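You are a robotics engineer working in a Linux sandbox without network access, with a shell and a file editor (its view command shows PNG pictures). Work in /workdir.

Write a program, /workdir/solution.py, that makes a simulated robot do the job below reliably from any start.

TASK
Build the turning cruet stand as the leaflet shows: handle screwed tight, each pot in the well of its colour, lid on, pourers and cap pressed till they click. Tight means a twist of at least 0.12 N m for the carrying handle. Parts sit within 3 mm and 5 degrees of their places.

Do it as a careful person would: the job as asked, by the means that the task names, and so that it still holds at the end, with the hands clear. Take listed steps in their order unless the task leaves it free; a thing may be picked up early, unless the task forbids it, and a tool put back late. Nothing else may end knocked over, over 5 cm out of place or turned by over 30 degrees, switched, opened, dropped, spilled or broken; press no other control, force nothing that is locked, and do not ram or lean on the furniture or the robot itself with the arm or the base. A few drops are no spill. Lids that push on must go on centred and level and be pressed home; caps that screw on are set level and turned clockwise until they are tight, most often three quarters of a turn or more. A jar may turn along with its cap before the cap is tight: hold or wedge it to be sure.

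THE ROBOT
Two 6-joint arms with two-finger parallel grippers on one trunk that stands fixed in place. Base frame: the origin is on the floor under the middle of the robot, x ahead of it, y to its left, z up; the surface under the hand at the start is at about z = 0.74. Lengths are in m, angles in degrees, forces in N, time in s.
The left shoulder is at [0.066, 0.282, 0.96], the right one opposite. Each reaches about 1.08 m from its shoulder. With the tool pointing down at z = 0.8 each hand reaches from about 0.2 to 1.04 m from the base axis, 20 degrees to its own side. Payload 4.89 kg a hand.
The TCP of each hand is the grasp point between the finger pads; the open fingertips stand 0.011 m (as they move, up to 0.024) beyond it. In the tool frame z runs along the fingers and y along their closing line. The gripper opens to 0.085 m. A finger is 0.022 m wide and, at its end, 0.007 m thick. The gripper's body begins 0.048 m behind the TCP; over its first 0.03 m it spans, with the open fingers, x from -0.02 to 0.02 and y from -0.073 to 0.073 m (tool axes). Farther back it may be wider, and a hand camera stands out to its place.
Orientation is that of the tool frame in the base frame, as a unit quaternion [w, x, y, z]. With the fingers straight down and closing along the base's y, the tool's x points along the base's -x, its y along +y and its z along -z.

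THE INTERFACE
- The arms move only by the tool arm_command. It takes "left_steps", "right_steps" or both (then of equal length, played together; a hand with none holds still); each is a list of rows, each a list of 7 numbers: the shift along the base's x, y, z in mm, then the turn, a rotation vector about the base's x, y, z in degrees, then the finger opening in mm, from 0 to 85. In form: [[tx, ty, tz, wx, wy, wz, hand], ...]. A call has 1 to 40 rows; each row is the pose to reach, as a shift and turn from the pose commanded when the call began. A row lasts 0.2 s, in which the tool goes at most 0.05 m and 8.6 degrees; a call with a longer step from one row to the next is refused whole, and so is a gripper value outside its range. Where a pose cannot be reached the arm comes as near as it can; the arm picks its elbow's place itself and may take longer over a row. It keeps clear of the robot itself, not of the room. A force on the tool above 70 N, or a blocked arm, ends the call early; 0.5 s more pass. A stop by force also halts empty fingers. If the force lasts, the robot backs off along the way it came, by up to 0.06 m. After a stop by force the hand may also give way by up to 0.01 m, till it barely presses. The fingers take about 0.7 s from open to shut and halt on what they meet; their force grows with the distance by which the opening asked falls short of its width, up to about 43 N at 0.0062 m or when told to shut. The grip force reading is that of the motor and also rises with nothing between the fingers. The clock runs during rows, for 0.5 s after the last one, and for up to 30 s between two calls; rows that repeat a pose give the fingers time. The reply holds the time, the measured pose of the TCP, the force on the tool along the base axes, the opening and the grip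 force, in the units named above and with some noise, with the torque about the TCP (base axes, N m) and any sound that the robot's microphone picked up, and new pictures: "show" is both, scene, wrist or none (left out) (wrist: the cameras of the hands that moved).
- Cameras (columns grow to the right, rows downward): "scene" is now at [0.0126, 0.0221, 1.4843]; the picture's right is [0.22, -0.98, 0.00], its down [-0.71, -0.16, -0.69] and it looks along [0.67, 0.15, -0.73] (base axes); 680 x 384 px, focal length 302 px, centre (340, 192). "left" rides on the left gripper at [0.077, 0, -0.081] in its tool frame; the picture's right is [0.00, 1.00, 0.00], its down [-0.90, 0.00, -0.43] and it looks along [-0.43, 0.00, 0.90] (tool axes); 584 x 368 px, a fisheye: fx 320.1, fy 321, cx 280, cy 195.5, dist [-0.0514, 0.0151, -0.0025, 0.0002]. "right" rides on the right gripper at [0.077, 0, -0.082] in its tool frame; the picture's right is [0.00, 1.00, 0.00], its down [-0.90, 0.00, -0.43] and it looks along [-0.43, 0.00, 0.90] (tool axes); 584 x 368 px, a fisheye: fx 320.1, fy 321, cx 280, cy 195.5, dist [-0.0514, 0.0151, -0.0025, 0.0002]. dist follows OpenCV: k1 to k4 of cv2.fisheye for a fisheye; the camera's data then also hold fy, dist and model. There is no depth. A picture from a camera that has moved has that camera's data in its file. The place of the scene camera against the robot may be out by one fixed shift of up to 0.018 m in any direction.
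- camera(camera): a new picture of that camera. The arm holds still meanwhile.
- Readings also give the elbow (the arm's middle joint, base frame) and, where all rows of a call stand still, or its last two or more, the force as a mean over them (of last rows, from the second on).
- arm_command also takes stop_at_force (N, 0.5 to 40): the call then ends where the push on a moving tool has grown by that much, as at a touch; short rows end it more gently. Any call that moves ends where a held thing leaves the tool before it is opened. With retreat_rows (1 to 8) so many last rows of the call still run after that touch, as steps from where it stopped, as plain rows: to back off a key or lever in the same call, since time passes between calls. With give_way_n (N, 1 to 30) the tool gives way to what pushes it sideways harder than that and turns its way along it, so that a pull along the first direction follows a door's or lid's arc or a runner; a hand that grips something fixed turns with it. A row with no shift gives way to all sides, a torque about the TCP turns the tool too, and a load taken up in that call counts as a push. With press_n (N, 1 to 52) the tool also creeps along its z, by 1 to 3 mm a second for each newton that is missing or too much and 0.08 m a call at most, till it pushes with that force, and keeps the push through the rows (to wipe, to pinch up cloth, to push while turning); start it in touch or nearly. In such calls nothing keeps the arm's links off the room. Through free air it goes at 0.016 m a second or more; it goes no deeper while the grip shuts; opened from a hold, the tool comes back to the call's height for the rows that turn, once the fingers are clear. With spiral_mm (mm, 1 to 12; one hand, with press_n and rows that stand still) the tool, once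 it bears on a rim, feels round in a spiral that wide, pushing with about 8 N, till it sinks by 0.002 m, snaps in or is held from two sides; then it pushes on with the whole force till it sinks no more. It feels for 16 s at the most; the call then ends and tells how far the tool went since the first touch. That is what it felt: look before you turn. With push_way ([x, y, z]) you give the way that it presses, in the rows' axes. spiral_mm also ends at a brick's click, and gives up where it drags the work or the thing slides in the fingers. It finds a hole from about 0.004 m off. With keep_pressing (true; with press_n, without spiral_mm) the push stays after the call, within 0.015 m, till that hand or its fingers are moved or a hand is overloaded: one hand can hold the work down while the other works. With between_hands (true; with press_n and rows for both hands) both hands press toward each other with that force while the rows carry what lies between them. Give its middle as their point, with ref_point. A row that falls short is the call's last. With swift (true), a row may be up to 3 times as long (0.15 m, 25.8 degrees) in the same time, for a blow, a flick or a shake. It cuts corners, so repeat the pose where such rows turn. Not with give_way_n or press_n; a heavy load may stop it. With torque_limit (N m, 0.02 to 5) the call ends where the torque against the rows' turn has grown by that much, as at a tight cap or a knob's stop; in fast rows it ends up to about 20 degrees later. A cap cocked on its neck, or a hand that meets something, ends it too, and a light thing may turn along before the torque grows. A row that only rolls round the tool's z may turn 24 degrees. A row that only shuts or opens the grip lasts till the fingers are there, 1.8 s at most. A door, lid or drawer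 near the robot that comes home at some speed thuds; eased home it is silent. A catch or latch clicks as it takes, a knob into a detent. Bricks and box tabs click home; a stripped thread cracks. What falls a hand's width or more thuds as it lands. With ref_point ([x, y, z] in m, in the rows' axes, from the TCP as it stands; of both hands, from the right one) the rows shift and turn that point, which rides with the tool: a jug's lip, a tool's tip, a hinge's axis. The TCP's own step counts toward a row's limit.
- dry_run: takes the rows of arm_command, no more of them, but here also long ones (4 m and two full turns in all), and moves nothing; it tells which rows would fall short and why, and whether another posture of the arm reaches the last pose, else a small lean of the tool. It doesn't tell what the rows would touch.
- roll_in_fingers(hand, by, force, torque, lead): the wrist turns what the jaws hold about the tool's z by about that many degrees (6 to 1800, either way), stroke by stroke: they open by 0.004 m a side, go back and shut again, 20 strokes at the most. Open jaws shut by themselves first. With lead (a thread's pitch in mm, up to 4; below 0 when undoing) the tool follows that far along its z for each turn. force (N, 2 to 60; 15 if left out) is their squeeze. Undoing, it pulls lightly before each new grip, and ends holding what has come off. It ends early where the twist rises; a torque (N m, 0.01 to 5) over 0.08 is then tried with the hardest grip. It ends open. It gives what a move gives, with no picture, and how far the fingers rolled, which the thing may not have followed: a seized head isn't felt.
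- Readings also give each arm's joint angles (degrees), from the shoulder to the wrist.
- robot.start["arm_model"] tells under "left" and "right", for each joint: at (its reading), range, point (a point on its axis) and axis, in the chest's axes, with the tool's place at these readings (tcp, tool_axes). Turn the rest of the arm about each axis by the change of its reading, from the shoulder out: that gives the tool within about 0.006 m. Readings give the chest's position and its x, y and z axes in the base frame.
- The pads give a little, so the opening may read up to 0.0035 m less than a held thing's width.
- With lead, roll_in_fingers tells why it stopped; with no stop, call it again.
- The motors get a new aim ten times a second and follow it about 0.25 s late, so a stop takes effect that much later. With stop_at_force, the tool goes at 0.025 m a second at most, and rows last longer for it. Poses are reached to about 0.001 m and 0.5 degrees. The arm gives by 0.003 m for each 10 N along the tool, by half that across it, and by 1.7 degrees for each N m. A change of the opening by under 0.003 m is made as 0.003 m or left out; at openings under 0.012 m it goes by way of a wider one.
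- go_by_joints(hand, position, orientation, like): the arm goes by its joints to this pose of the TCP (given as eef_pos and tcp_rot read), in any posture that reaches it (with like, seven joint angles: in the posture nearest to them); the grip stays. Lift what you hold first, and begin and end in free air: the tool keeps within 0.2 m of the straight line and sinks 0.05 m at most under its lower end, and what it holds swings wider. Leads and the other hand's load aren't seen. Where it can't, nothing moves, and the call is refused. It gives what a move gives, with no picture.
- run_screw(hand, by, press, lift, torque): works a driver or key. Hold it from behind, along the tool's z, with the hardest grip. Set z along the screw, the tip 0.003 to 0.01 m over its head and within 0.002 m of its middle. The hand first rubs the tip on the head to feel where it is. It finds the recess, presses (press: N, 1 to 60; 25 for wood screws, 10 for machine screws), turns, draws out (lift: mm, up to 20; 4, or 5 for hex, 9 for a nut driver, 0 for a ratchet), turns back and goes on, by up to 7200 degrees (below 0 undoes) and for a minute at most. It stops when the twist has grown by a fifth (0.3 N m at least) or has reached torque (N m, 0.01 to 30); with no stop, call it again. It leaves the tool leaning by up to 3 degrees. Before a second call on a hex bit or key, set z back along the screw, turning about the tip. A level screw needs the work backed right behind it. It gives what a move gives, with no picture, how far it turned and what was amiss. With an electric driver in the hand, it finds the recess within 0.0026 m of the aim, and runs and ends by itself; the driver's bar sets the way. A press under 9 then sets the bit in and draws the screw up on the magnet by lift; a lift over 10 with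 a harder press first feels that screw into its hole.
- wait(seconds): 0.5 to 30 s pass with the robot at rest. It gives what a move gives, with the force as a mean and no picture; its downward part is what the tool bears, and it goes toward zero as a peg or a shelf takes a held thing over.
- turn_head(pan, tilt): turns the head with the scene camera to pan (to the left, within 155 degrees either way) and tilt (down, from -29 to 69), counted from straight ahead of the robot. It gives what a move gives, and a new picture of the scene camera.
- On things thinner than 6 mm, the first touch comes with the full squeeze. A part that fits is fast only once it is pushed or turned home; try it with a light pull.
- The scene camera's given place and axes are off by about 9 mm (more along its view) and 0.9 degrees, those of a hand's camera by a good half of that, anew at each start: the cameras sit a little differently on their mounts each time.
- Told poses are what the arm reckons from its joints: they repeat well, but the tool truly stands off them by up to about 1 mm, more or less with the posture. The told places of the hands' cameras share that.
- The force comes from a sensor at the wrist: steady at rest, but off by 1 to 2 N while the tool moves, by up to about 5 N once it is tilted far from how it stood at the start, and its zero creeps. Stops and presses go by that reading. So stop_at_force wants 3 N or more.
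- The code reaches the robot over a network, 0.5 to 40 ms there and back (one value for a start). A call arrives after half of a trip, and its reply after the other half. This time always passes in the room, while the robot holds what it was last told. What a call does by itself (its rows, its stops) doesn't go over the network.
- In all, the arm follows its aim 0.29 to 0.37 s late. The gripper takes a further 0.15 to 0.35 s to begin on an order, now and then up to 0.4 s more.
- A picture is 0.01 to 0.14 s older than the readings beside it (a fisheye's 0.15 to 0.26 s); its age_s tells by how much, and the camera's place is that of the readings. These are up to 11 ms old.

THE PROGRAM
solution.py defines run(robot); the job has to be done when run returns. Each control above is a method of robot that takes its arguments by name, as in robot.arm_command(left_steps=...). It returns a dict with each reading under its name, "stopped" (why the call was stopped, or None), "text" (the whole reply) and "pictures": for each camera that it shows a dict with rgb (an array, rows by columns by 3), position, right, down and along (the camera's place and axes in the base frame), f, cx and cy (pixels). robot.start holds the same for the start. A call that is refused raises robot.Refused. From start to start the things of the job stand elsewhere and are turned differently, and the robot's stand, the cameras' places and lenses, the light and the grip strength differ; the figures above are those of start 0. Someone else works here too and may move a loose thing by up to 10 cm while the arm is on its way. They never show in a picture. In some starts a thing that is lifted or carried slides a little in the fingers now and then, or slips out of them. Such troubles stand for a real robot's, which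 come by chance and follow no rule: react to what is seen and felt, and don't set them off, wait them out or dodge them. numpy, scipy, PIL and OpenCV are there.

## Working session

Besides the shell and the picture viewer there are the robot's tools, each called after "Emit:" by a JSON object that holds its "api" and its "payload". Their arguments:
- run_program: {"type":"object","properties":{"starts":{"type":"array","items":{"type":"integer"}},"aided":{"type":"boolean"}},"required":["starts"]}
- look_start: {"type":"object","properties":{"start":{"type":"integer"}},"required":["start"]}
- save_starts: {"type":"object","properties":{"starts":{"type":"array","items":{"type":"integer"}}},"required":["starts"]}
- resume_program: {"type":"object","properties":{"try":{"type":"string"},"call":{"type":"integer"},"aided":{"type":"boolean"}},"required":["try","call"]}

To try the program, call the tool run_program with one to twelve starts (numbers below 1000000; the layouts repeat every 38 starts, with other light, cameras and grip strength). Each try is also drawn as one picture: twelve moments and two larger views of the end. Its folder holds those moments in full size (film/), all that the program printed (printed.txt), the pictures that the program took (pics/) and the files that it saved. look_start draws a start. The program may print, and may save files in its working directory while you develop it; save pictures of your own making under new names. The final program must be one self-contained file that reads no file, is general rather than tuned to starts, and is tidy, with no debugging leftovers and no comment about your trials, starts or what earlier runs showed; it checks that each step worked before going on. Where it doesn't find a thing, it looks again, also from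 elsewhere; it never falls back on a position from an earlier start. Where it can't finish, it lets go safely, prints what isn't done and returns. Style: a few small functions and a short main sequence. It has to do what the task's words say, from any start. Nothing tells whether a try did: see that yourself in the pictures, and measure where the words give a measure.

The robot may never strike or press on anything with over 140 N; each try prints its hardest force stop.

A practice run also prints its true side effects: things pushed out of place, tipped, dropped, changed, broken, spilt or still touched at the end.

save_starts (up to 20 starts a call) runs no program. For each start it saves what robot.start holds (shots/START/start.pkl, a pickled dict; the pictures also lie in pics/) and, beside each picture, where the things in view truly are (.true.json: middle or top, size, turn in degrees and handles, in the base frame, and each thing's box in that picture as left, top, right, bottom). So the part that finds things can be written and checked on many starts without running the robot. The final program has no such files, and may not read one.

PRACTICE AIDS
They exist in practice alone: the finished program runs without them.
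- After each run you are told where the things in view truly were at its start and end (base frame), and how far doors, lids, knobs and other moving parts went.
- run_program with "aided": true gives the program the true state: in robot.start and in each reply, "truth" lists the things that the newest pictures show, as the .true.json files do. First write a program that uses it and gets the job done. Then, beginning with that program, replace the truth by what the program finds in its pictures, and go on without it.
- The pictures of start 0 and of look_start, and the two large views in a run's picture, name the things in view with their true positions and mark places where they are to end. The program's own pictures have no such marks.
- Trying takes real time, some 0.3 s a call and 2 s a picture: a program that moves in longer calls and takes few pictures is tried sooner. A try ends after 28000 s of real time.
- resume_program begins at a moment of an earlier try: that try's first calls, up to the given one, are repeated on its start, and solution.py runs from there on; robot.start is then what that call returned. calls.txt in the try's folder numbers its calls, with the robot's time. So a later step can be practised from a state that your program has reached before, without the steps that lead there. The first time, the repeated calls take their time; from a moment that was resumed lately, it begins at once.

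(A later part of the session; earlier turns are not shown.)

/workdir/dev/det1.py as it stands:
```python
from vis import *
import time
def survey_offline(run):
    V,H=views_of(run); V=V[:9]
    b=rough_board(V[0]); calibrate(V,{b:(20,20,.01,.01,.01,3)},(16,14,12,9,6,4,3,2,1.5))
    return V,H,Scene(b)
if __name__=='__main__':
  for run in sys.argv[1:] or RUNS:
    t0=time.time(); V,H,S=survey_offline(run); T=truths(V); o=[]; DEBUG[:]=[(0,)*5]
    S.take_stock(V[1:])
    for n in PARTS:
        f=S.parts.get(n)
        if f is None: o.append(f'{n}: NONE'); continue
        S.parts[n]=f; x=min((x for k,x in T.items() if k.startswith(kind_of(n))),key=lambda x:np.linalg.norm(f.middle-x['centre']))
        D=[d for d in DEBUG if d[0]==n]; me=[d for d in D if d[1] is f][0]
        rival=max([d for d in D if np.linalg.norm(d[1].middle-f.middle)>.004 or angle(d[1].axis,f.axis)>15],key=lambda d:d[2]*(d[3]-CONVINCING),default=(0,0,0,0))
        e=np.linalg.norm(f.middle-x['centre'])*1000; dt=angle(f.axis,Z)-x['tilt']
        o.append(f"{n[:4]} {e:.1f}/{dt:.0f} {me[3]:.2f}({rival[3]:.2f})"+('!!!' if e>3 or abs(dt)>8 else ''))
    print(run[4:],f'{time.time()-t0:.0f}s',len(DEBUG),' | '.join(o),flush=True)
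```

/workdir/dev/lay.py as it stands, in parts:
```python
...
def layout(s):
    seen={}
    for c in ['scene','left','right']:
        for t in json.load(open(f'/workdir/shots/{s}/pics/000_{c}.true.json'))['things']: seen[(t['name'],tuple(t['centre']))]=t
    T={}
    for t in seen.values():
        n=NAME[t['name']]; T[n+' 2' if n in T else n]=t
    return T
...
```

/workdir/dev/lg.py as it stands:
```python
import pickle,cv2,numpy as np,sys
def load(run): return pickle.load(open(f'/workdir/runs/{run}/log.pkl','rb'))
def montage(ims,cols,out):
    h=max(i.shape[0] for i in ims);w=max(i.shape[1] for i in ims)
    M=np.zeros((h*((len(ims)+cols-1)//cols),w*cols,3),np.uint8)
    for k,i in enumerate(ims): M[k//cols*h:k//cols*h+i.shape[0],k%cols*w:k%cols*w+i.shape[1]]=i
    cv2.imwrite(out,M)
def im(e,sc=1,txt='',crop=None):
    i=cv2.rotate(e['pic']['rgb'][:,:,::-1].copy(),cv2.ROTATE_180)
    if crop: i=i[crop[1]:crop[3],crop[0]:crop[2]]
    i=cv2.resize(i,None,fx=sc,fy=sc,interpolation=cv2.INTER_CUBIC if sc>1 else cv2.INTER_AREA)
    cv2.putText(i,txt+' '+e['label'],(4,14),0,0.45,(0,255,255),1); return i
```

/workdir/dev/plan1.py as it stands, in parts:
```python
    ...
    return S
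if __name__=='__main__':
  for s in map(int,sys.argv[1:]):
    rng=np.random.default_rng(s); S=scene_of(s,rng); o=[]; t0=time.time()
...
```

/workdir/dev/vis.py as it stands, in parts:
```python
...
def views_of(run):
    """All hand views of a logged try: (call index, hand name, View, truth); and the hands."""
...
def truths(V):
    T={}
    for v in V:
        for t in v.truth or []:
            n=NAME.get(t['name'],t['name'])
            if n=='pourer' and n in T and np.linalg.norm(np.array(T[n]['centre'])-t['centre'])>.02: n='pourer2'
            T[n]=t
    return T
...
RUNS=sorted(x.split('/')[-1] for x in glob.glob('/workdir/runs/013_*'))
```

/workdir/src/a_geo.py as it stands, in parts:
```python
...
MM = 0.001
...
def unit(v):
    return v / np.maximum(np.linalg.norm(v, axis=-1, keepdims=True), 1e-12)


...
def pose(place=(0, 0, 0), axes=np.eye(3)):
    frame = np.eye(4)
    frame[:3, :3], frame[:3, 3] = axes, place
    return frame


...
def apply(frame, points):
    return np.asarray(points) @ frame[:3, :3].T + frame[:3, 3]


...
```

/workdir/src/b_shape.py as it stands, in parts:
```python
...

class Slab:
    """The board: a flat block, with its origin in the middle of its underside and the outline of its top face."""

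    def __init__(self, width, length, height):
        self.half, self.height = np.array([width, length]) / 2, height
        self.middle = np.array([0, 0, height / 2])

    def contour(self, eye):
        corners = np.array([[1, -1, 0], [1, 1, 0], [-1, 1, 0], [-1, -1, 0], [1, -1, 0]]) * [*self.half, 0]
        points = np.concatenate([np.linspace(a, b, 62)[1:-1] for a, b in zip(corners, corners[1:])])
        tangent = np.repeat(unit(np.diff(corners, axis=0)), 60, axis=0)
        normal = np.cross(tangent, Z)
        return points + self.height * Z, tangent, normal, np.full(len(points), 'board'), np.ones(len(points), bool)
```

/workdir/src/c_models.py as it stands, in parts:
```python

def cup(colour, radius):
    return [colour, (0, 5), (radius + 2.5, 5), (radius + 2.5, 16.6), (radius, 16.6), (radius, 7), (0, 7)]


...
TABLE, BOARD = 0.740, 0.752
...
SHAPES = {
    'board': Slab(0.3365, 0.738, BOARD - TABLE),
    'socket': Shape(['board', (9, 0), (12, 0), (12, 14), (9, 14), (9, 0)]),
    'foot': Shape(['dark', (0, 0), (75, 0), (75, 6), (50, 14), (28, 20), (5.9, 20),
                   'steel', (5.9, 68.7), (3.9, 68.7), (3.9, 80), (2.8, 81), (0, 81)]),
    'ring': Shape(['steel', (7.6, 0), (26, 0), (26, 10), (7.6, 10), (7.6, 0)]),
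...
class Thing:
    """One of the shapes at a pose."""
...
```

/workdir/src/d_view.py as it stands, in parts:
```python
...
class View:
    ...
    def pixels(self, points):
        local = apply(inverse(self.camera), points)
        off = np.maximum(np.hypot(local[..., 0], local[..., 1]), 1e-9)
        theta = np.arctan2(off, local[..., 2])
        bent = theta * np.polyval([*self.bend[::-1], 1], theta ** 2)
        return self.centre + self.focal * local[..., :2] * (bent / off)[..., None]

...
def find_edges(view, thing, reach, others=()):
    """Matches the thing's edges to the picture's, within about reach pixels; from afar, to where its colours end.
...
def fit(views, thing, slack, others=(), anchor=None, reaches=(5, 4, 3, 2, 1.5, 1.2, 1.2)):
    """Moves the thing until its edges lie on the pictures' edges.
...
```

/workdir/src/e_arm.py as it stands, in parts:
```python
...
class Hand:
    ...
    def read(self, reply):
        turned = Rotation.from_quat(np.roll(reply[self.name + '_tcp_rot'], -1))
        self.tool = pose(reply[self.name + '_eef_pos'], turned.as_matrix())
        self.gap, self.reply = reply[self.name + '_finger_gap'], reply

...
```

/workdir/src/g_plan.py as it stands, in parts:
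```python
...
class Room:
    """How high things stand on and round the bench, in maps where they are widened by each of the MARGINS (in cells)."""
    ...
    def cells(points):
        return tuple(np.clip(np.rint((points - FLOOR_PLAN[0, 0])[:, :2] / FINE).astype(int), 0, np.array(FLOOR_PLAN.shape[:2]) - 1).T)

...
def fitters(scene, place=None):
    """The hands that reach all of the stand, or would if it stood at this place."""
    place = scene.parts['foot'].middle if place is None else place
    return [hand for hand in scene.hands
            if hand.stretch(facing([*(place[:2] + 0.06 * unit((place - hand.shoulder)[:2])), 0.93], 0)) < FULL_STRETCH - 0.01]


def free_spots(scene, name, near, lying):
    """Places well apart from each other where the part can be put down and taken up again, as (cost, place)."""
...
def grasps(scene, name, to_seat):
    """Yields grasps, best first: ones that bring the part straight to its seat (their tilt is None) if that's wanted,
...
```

```bash
cd /workdir/dev && cat > plan2.py <<'E'
from plan1 import *
import plan1
def draw_room(S,name,tools=()):
    r=Room(S); h=r.maps[...,0]; im=cv2.applyColorMap(np.uint8(np.clip((h-.735)/.12,0,1)**.5*255),cv2.COLORMAP_TURBO)
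    p=S.parts[name]; c=lambda q:tuple(int(v[0]) for v in Room.cells(q[None])[::-1])
    cv2.arrowedLine(im,c(p.middle),c(p.middle+.05*p.axis),(255,255,255),1); cv2.circle(im,c(p.middle),22,(255,255,255),1)
    b=c(S.board.middle); im=im[b[1]-170:b[1]+200,b[0]-250:b[0]+230][::-1,::-1].copy(); return im
ims=[]
for arg in sys.argv[1:]:
    s,name,k=arg.split(':'); s=int(s); k=int(k); name=name.replace('_',' ')
    class Stop(Exception): pass
    n=[0]
    def spy(S,nm,to):
        if nm==name:
            if n[0]==k: raise Stop(S)
            n[0]+=1
        return grasps(S,nm,to)
    src=open('plan1.py').read().split("if __name__=='__main__':\n")[1].replace('map(int,sys.argv[1:])',f'[{s}]').replace('grasps(','spy(')
    try: exec('if 1:\n'+src,dict(globals(),spy=spy))
    except Stop as e: S=e.args[0]
    p=S.parts[name]; print(arg,p.middle,p.axis,[h.name for h in fitters(S)],'spots',[(round(c),*np.round(x[:2],2).tolist()) for c,x in free_spots(S,name,p.middle,False)][:5])
    i=draw_room(S,name); cv2.putText(i,arg,(5,15),0,.5,(255,255,255)); ims.append(i)
montage(ims,3,'/tmp/m.png')
E
python plan2.py 2:pourer_2:1 6:pourer:1 8:holder:0 11:pourer_2:0 15:turntable:0 28:holder:0 35:pourer:0 15:pourer_2:0 37:turntable:0
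```

```text
2:pourer_2:1 [0.764 0.3   0.764] [ 1. -0.  0.] ['left'] spots [(0, 0.76, 0.3), (1, 0.72, 0.34), (1, 0.8, 0.34), (2, 0.76, 0.38), (2, 0.84, 0.3)]
6:pourer:1 [0.765 0.218 0.764] [1. 0. 0.] ['left'] spots [(0, 0.77, 0.22), (1, 0.73, 0.26), (1, 0.81, 0.26), (2, 0.77, 0.3), (2, 0.85, 0.22)]
8:holder:0 [0.842 0.163 0.756] [-0.775  0.632  0.   ] ['left', 'right'] spots [(4, 0.7, 0.27), (4, 0.7, 0.33), (5, 0.64, 0.27), (5, 0.64, 0.33), (5, 0.7, 0.39)]
11:pourer_2:0 [0.816 0.002 0.764] [-0.997 -0.072  0.   ] ['left'] spots [(4, 0.6, 0.02), (5, 0.6, 0.08), (5, 0.6, 0.14), (5, 0.64, -0.2), (5, 0.84, 0.26)]
15:turntable:0 [0.689 0.261 0.772] [0. 0. 1.] ['right'] spots []
28:holder:0 [0.957 0.125 0.756] [-0.479  0.878  0.   ] ['left'] spots [(4, 0.83, 0.01), (4, 0.83, 0.27), (5, 0.83, 0.33), (5, 0.77, 0.31), (6, 0.83, 0.39)]
35:pourer:0 [0.832 0.154 0.764] [ 0.385 -0.923  0.   ] ['left'] spots [(3, 0.8, 0.3), (4, 0.82, -0.02), (4, 0.74, 0.32), (4, 0.8, 0.36), (4, 0.76, -0.04)]
15:pourer_2:0 [ 0.783 -0.409  0.752] [ 0.556 -0.831  0.   ] ['right'] spots [(2, 0.78, -0.3), (2, 0.84, -0.3), (3, 0.72, -0.3), (3, 0.66, -0.3), (3, 0.78, -0.24)]
37:turntable:0 [0.65  0.332 0.772] [0. 0. 1.] ['left', 'right'] spots [(12, 0.72, 0.3), (16, 0.66, 0.3)]
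```

View /tmp/m.png

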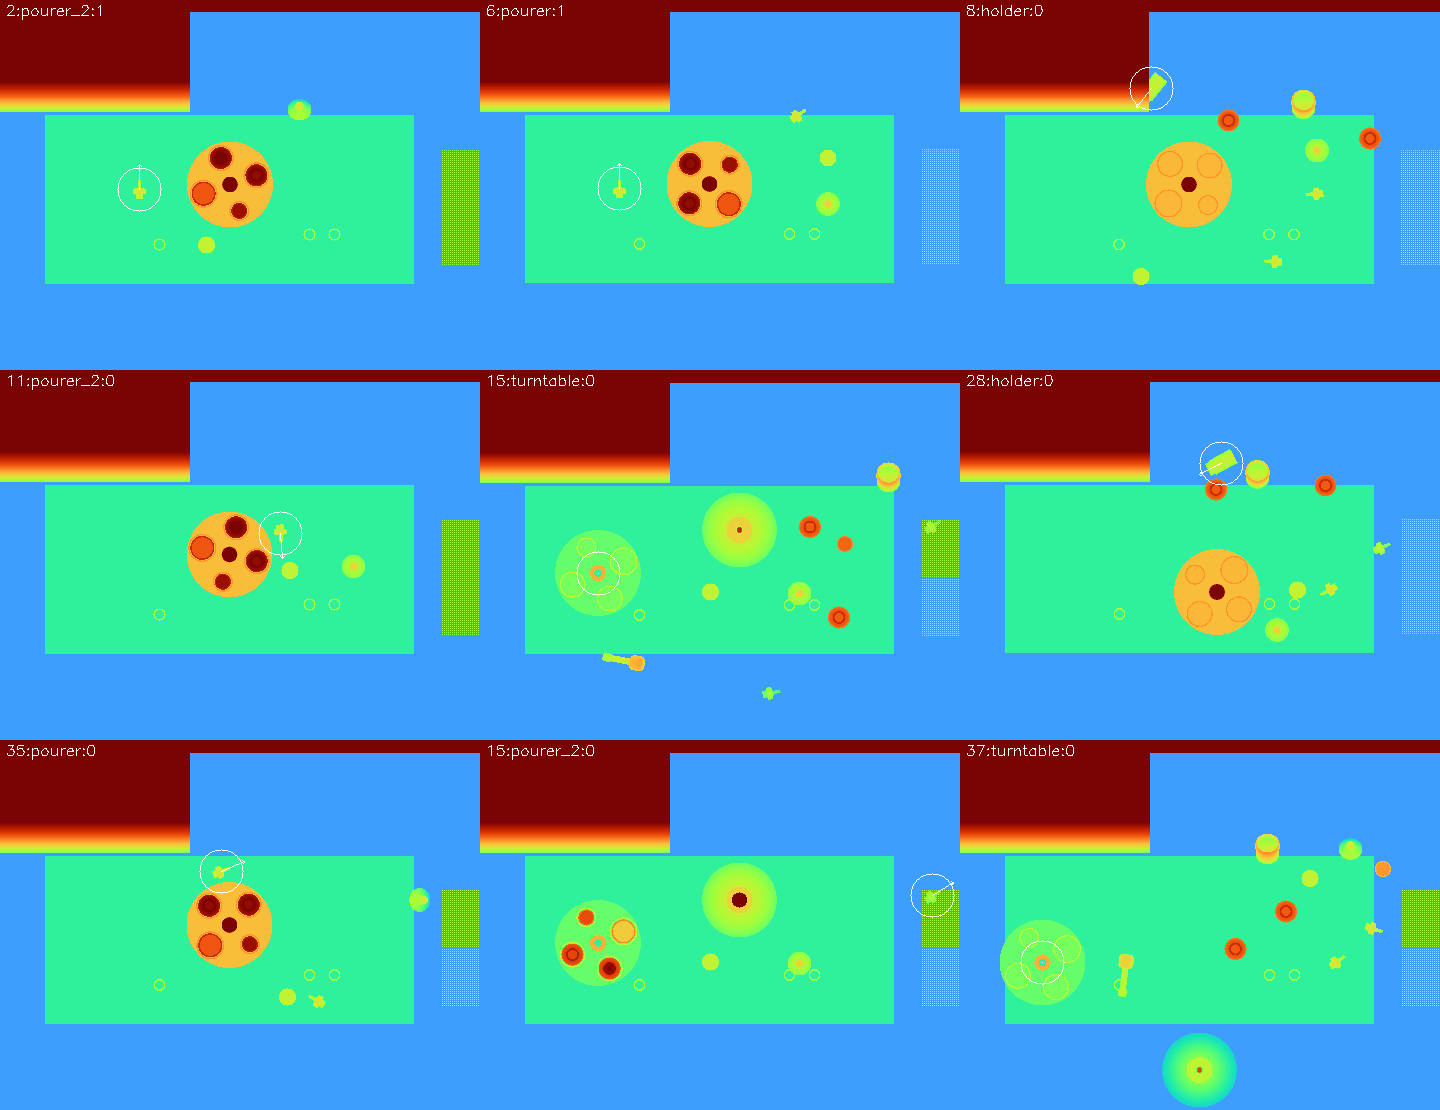

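```bash
cd /workdir/dev && cat > /tmp/b.py <<'E'
import sys; sys.path.insert(0,'/workdir/dev')
from det1 import *
from lay import layout
print({s:np.round((np.array(T['leaflet']['centre'])-T['board']['centre'])[:2],3).tolist() for s in range(38) for T in [layout(s)] if 'leaflet' in T}.values())
print(layout(8).get('leaflet'))
V,H,S=survey_offline('013_start46'); ims=[]
for v in (V[0],V[1],V[4],V[8]):
    i=v.rgb[:,:,::-1].copy()
    for p in [(x,.09,z) for x,z in ((.178,0),(.2,0),(.22,0),(.25,0),(.3,0),(.35,0))]+[(.178,y,0) for y in (.12,.15,.2)]:
        u,w=v.pixels(apply(S.board.frame,p)).astype(int); cv2.circle(i,(u,w),1,(0,0,255),-1)
    ims.append(cv2.rotate(i,cv2.ROTATE_180))
montage(ims,2,'/tmp/m.png')
E
python /tmp/b.py
```

```text
dict_values([[0.29, 0.335], [0.294, 0.302], [0.288, 0.284], [0.274, 0.3], [0.274, 0.3], [0.274, 0.3], [0.274, 0.3]])
NoneTraceback (most recent call last):
  File "/tmp/b.py", line 6, in <module>
    V,H,S=survey_offline('013_start46'); ims=[]
          ~~~~~~~~~~~~~~^^^^^^^^^^^^^^^
  File "/workdir/dev/det1.py", line 6, in survey_offline
    return V,H,Scene(b)
               ~~~~~^^^
TypeError: Scene.__init__() missing 1 required positional argument: 'board'
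```

View /tmp/m.png

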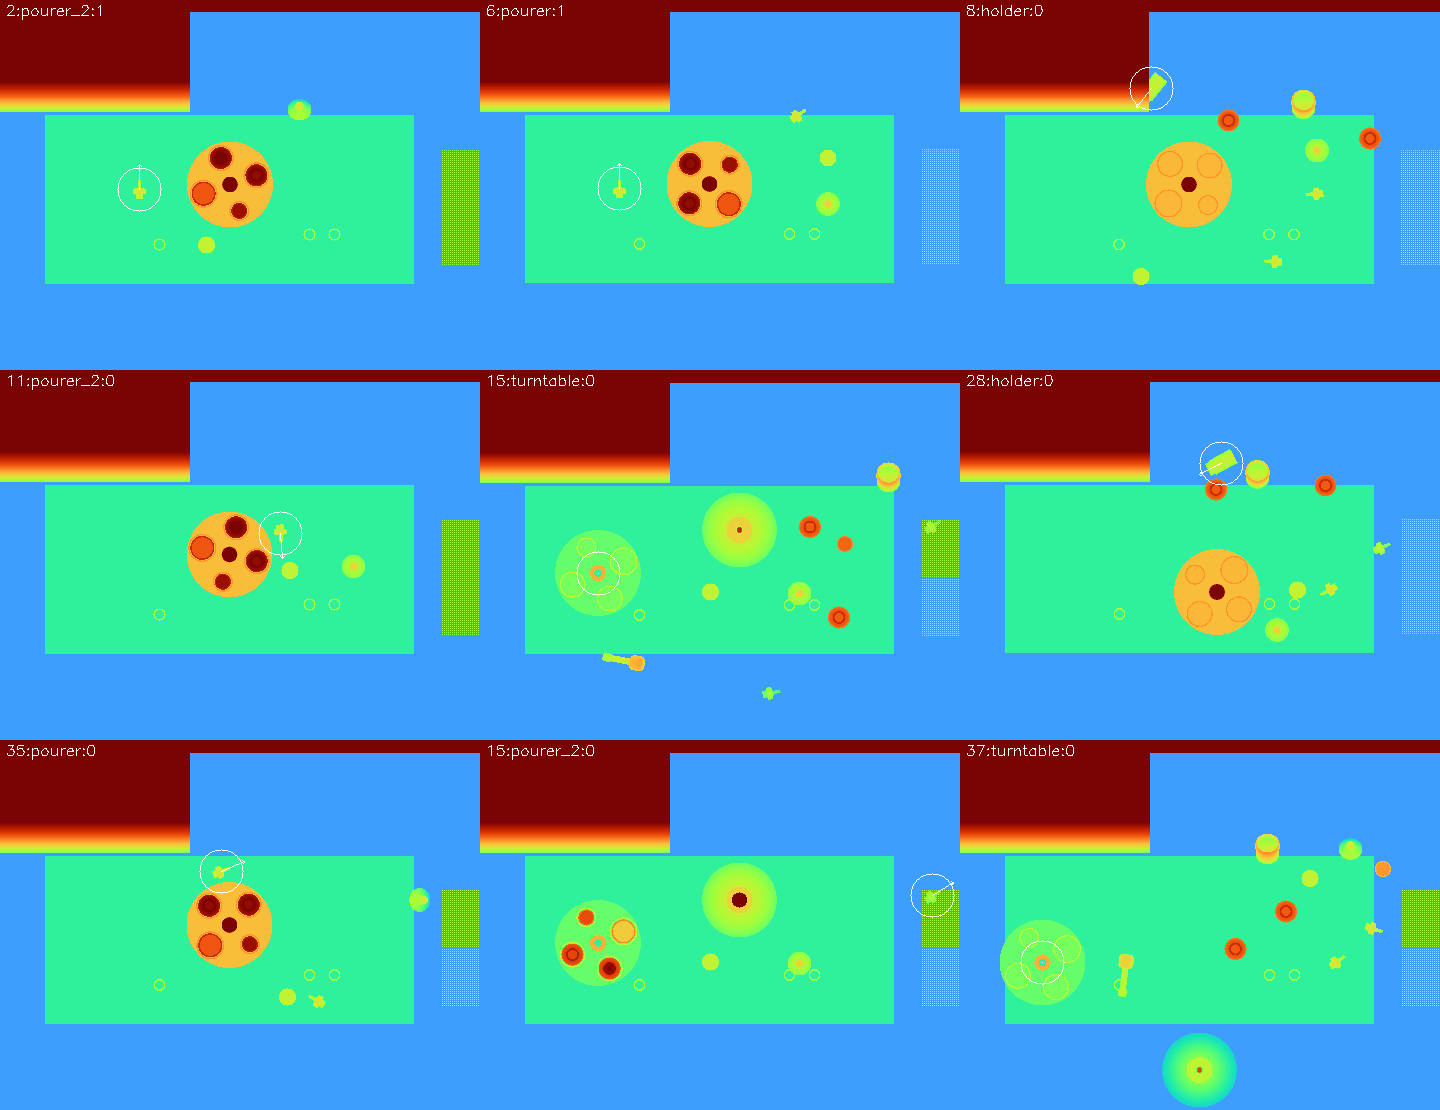

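```bash
cd /workdir/dev && sed -i 's/return V,H,Scene(b)/return V,H,Scene(list(H.values()),b)/' det1.py && python /tmp/b.py | tail -1 && python - <<'E'
import sys; sys.path.insert(0,'/workdir/dev')
from lay import *
print(layout(0)['leaflet'])
from vis import *
for r in RUNS:
    V,H=views_of(r); T=truths(V); l=T.get('cruet stand leaflet'); b=T['blue board']
    print(r[9:],np.round((np.array(l['centre'])-b['centre'])[:2],3).tolist() if l else None,l['yaw'] if l else '',end='; ')
E
```

```text
None
{'name': 'cruet stand leaflet', 'centre': [0.918, 0.54, 0.873], 'size': [0.42, 0.193, 0.265], 'yaw': -90.0, 'tilt': 0, 'foot_top_z': [0.74, 1.005], 'box': [471, 240, 625, 446]}
39 [0.284, 0.304] -90.0; 40 [0.275, 0.318] -90.0; 41 [0.294, 0.302] -90.0; 44 [0.274, 0.3] -90.0; 46 [0.299, 0.299] -90.0; 47 [0.274, 0.3] -90.0; 48 [0.274, 0.3] -90.0; 50 [0.274, 0.3] -90.0; 51 [0.274, 0.3] -90.0; 53 [0.274, 0.3] -90.0; 54 [0.274, 0.3] -90.0; 55 [0.274, 0.3] -90.0; 
```

View /tmp/m.png

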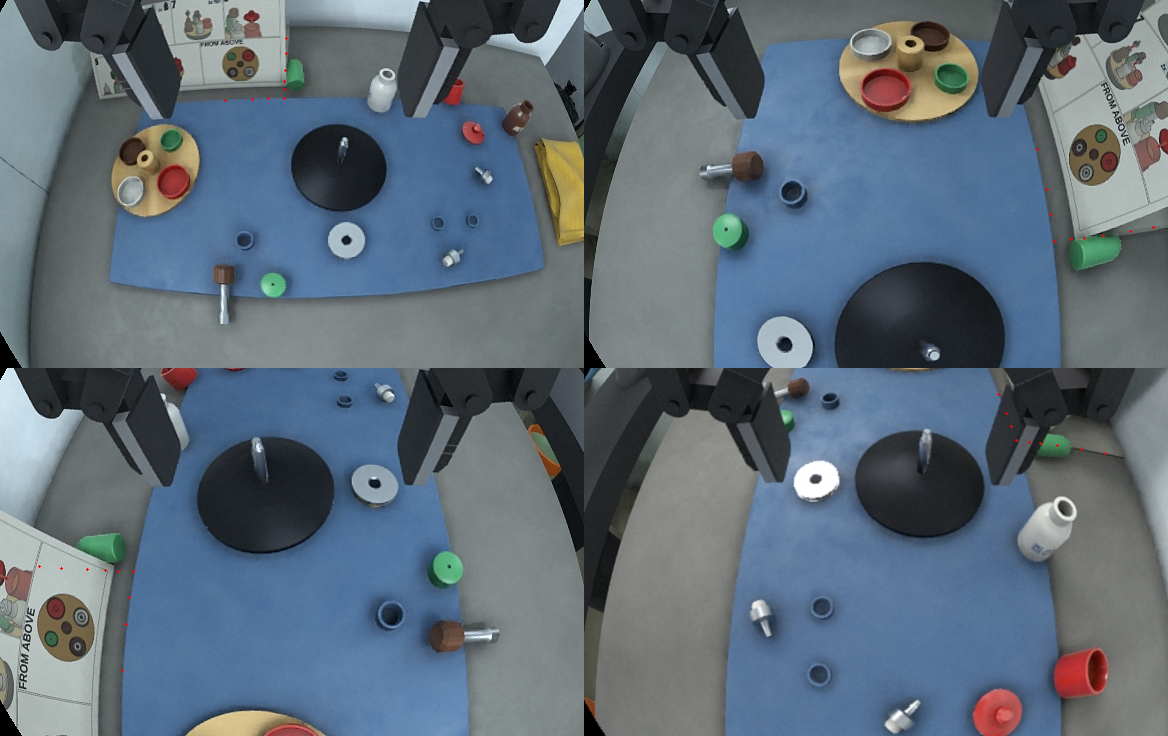

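```bash
cd /workdir && python - <<'E'
s=open('src/b_shape.py').read()
a=s.index("\n\nclass Slab:"); b=s.index("\n\ndef cup(") if "def cup(" in s else len(s)
s=s[:a]+'''
class Sheet:
    """A flat face of one colour, given by its corners in mm, anticlockwise as seen from its front."""

    def __init__(self, colour, *corners):
        self.colour, self.corners = colour, np.array(corners + corners[:1]) * MM
        self.middle, self.half = self.corners[1:].mean(0), np.ptp(self.corners, axis=0)[:2] / 2

    def contour(self, eye):
        points = np.concatenate([np.linspace(a, b, 62)[1:-1] for a, b in zip(self.corners, self.corners[1:])])
        tangent = np.repeat(unit(np.diff(self.corners, axis=0)), 60, axis=0)
        normal = np.cross(tangent, np.cross(tangent[0], tangent[60]))
        return points, tangent, normal, np.full(len(points), self.colour), np.ones(len(points), bool)
'''+s[b:]
open('src/b_shape.py','w').write(s)
s=open('src/c_models.py').read()
s=s.replace("""    'board': Slab(0.3365, 0.738, BOARD - TABLE),""","""    'board': Sheet('board', (168.3, -369, 12), (168.3, 369, 12), (-168.3, 369, 12), (-168.3, -369, 12)),
    'leaflet': Sheet('white', (0, 0, 2), (134, 0, 265), (134, 420, 265), (0, 420, 2)),""")
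open('src/c_models.py','w').write(s)
E
cat > /tmp/b.py <<'E'
import sys; sys.path.insert(0,'/workdir/dev')
from det1 import *
ims=[]
for r in RUNS:
    V,H,S=survey_offline(r); T=truths(V); l=np.array(T['cruet stand leaflet']['centre'])-[.0965,.21,0]; o=[]
    for d in (100,115,134,150,170):
        SHAPES['leaflet']=Sheet('white', (0, 0, 2), (d, 0, 265), (d, 420, 265), (0, 420, 2))
        t=Thing('leaflet',S.board.frame@pose([.19,.1,0])); fit(V[:5],t,(20,20,.01,.01,.01,1),reaches=(24,18,12,9,6,5,3,2,1.5))
        e=[find_edges(v,t,1.5) for v in V[:5]]; m,w=(np.concatenate([x[k] for x in e]) for k in(2,3))
        o.append(f'{np.round((t.frame[:2,3]-l[:2])*1000).astype(int)} {np.mean(np.sqrt(w)*np.exp(-.5*(m/.9)**2)):.2f}')
    print(r[9:],*o,sep=' | ')
E
python /tmp/b.py
```

```text
39 | [ 1 -4] 0.74 | [ 1 -3] 0.80 | [ 1 -2] 0.85 | [ 1 -3] 0.79 | [ 1 -6] 0.72
40 | [ 1 -4] 0.68 | [ 1 -3] 0.72 | [ 1 -7] 0.65 | [ 1 -8] 0.66 | [ 1 -9] 0.67
41 | [ 1 -4] 0.74 | [ 1 -3] 0.76 | [ 1 -3] 0.75 | [ 1 -7] 0.68 | [ 1 -8] 0.70
44 | [ 1 -2] 0.75 | [ 1 -2] 0.75 | [ 1 -7] 0.66 | [ 1 -9] 0.68 | [ 1 -9] 0.69
46 | [-5 -2] 0.37 | [-5 -2] 0.39 | [-5 -1] 0.41 | [-3 -1] 0.47 | [-6  0] 0.48
47 | [ 1 -1] 0.74 | [ 1 -1] 0.76 | [ 1 -1] 0.78 | [ 1 -2] 0.77 | [ 1 -4] 0.69
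48 | [ 1 -2] 0.72 | [ 1 -1] 0.79 | [1 0] 0.86 | [1 0] 0.86 | [ 1 -2] 0.76
50 | [ 2 -1] 0.80 | [ 2 -1] 0.83 | [2 0] 0.89 | [ 2 -1] 0.86 | [ 2 -2] 0.79
51 | [ 1 -1] 0.76 | [1 0] 0.80 | [1 0] 0.86 | [ 1 -6] 0.61 | [ 1 -8] 0.66
53 | [ 1 -1] 0.77 | [ 1 -1] 0.79 | [ 1 -2] 0.73 | [ 1 -4] 0.67 | [ 1 -6] 0.68
54 | [ 1 -1] 0.75 | [ 1 -1] 0.76 | [ 1 -2] 0.71 | [ 1 -4] 0.69 | [ 1 -6] 0.68
55 | [ 1 -1] 0.74 | [ 1 -1] 0.78 | [1 0] 0.84 | [ 1 -3] 0.61 | [ 1 -7] 0.61
```

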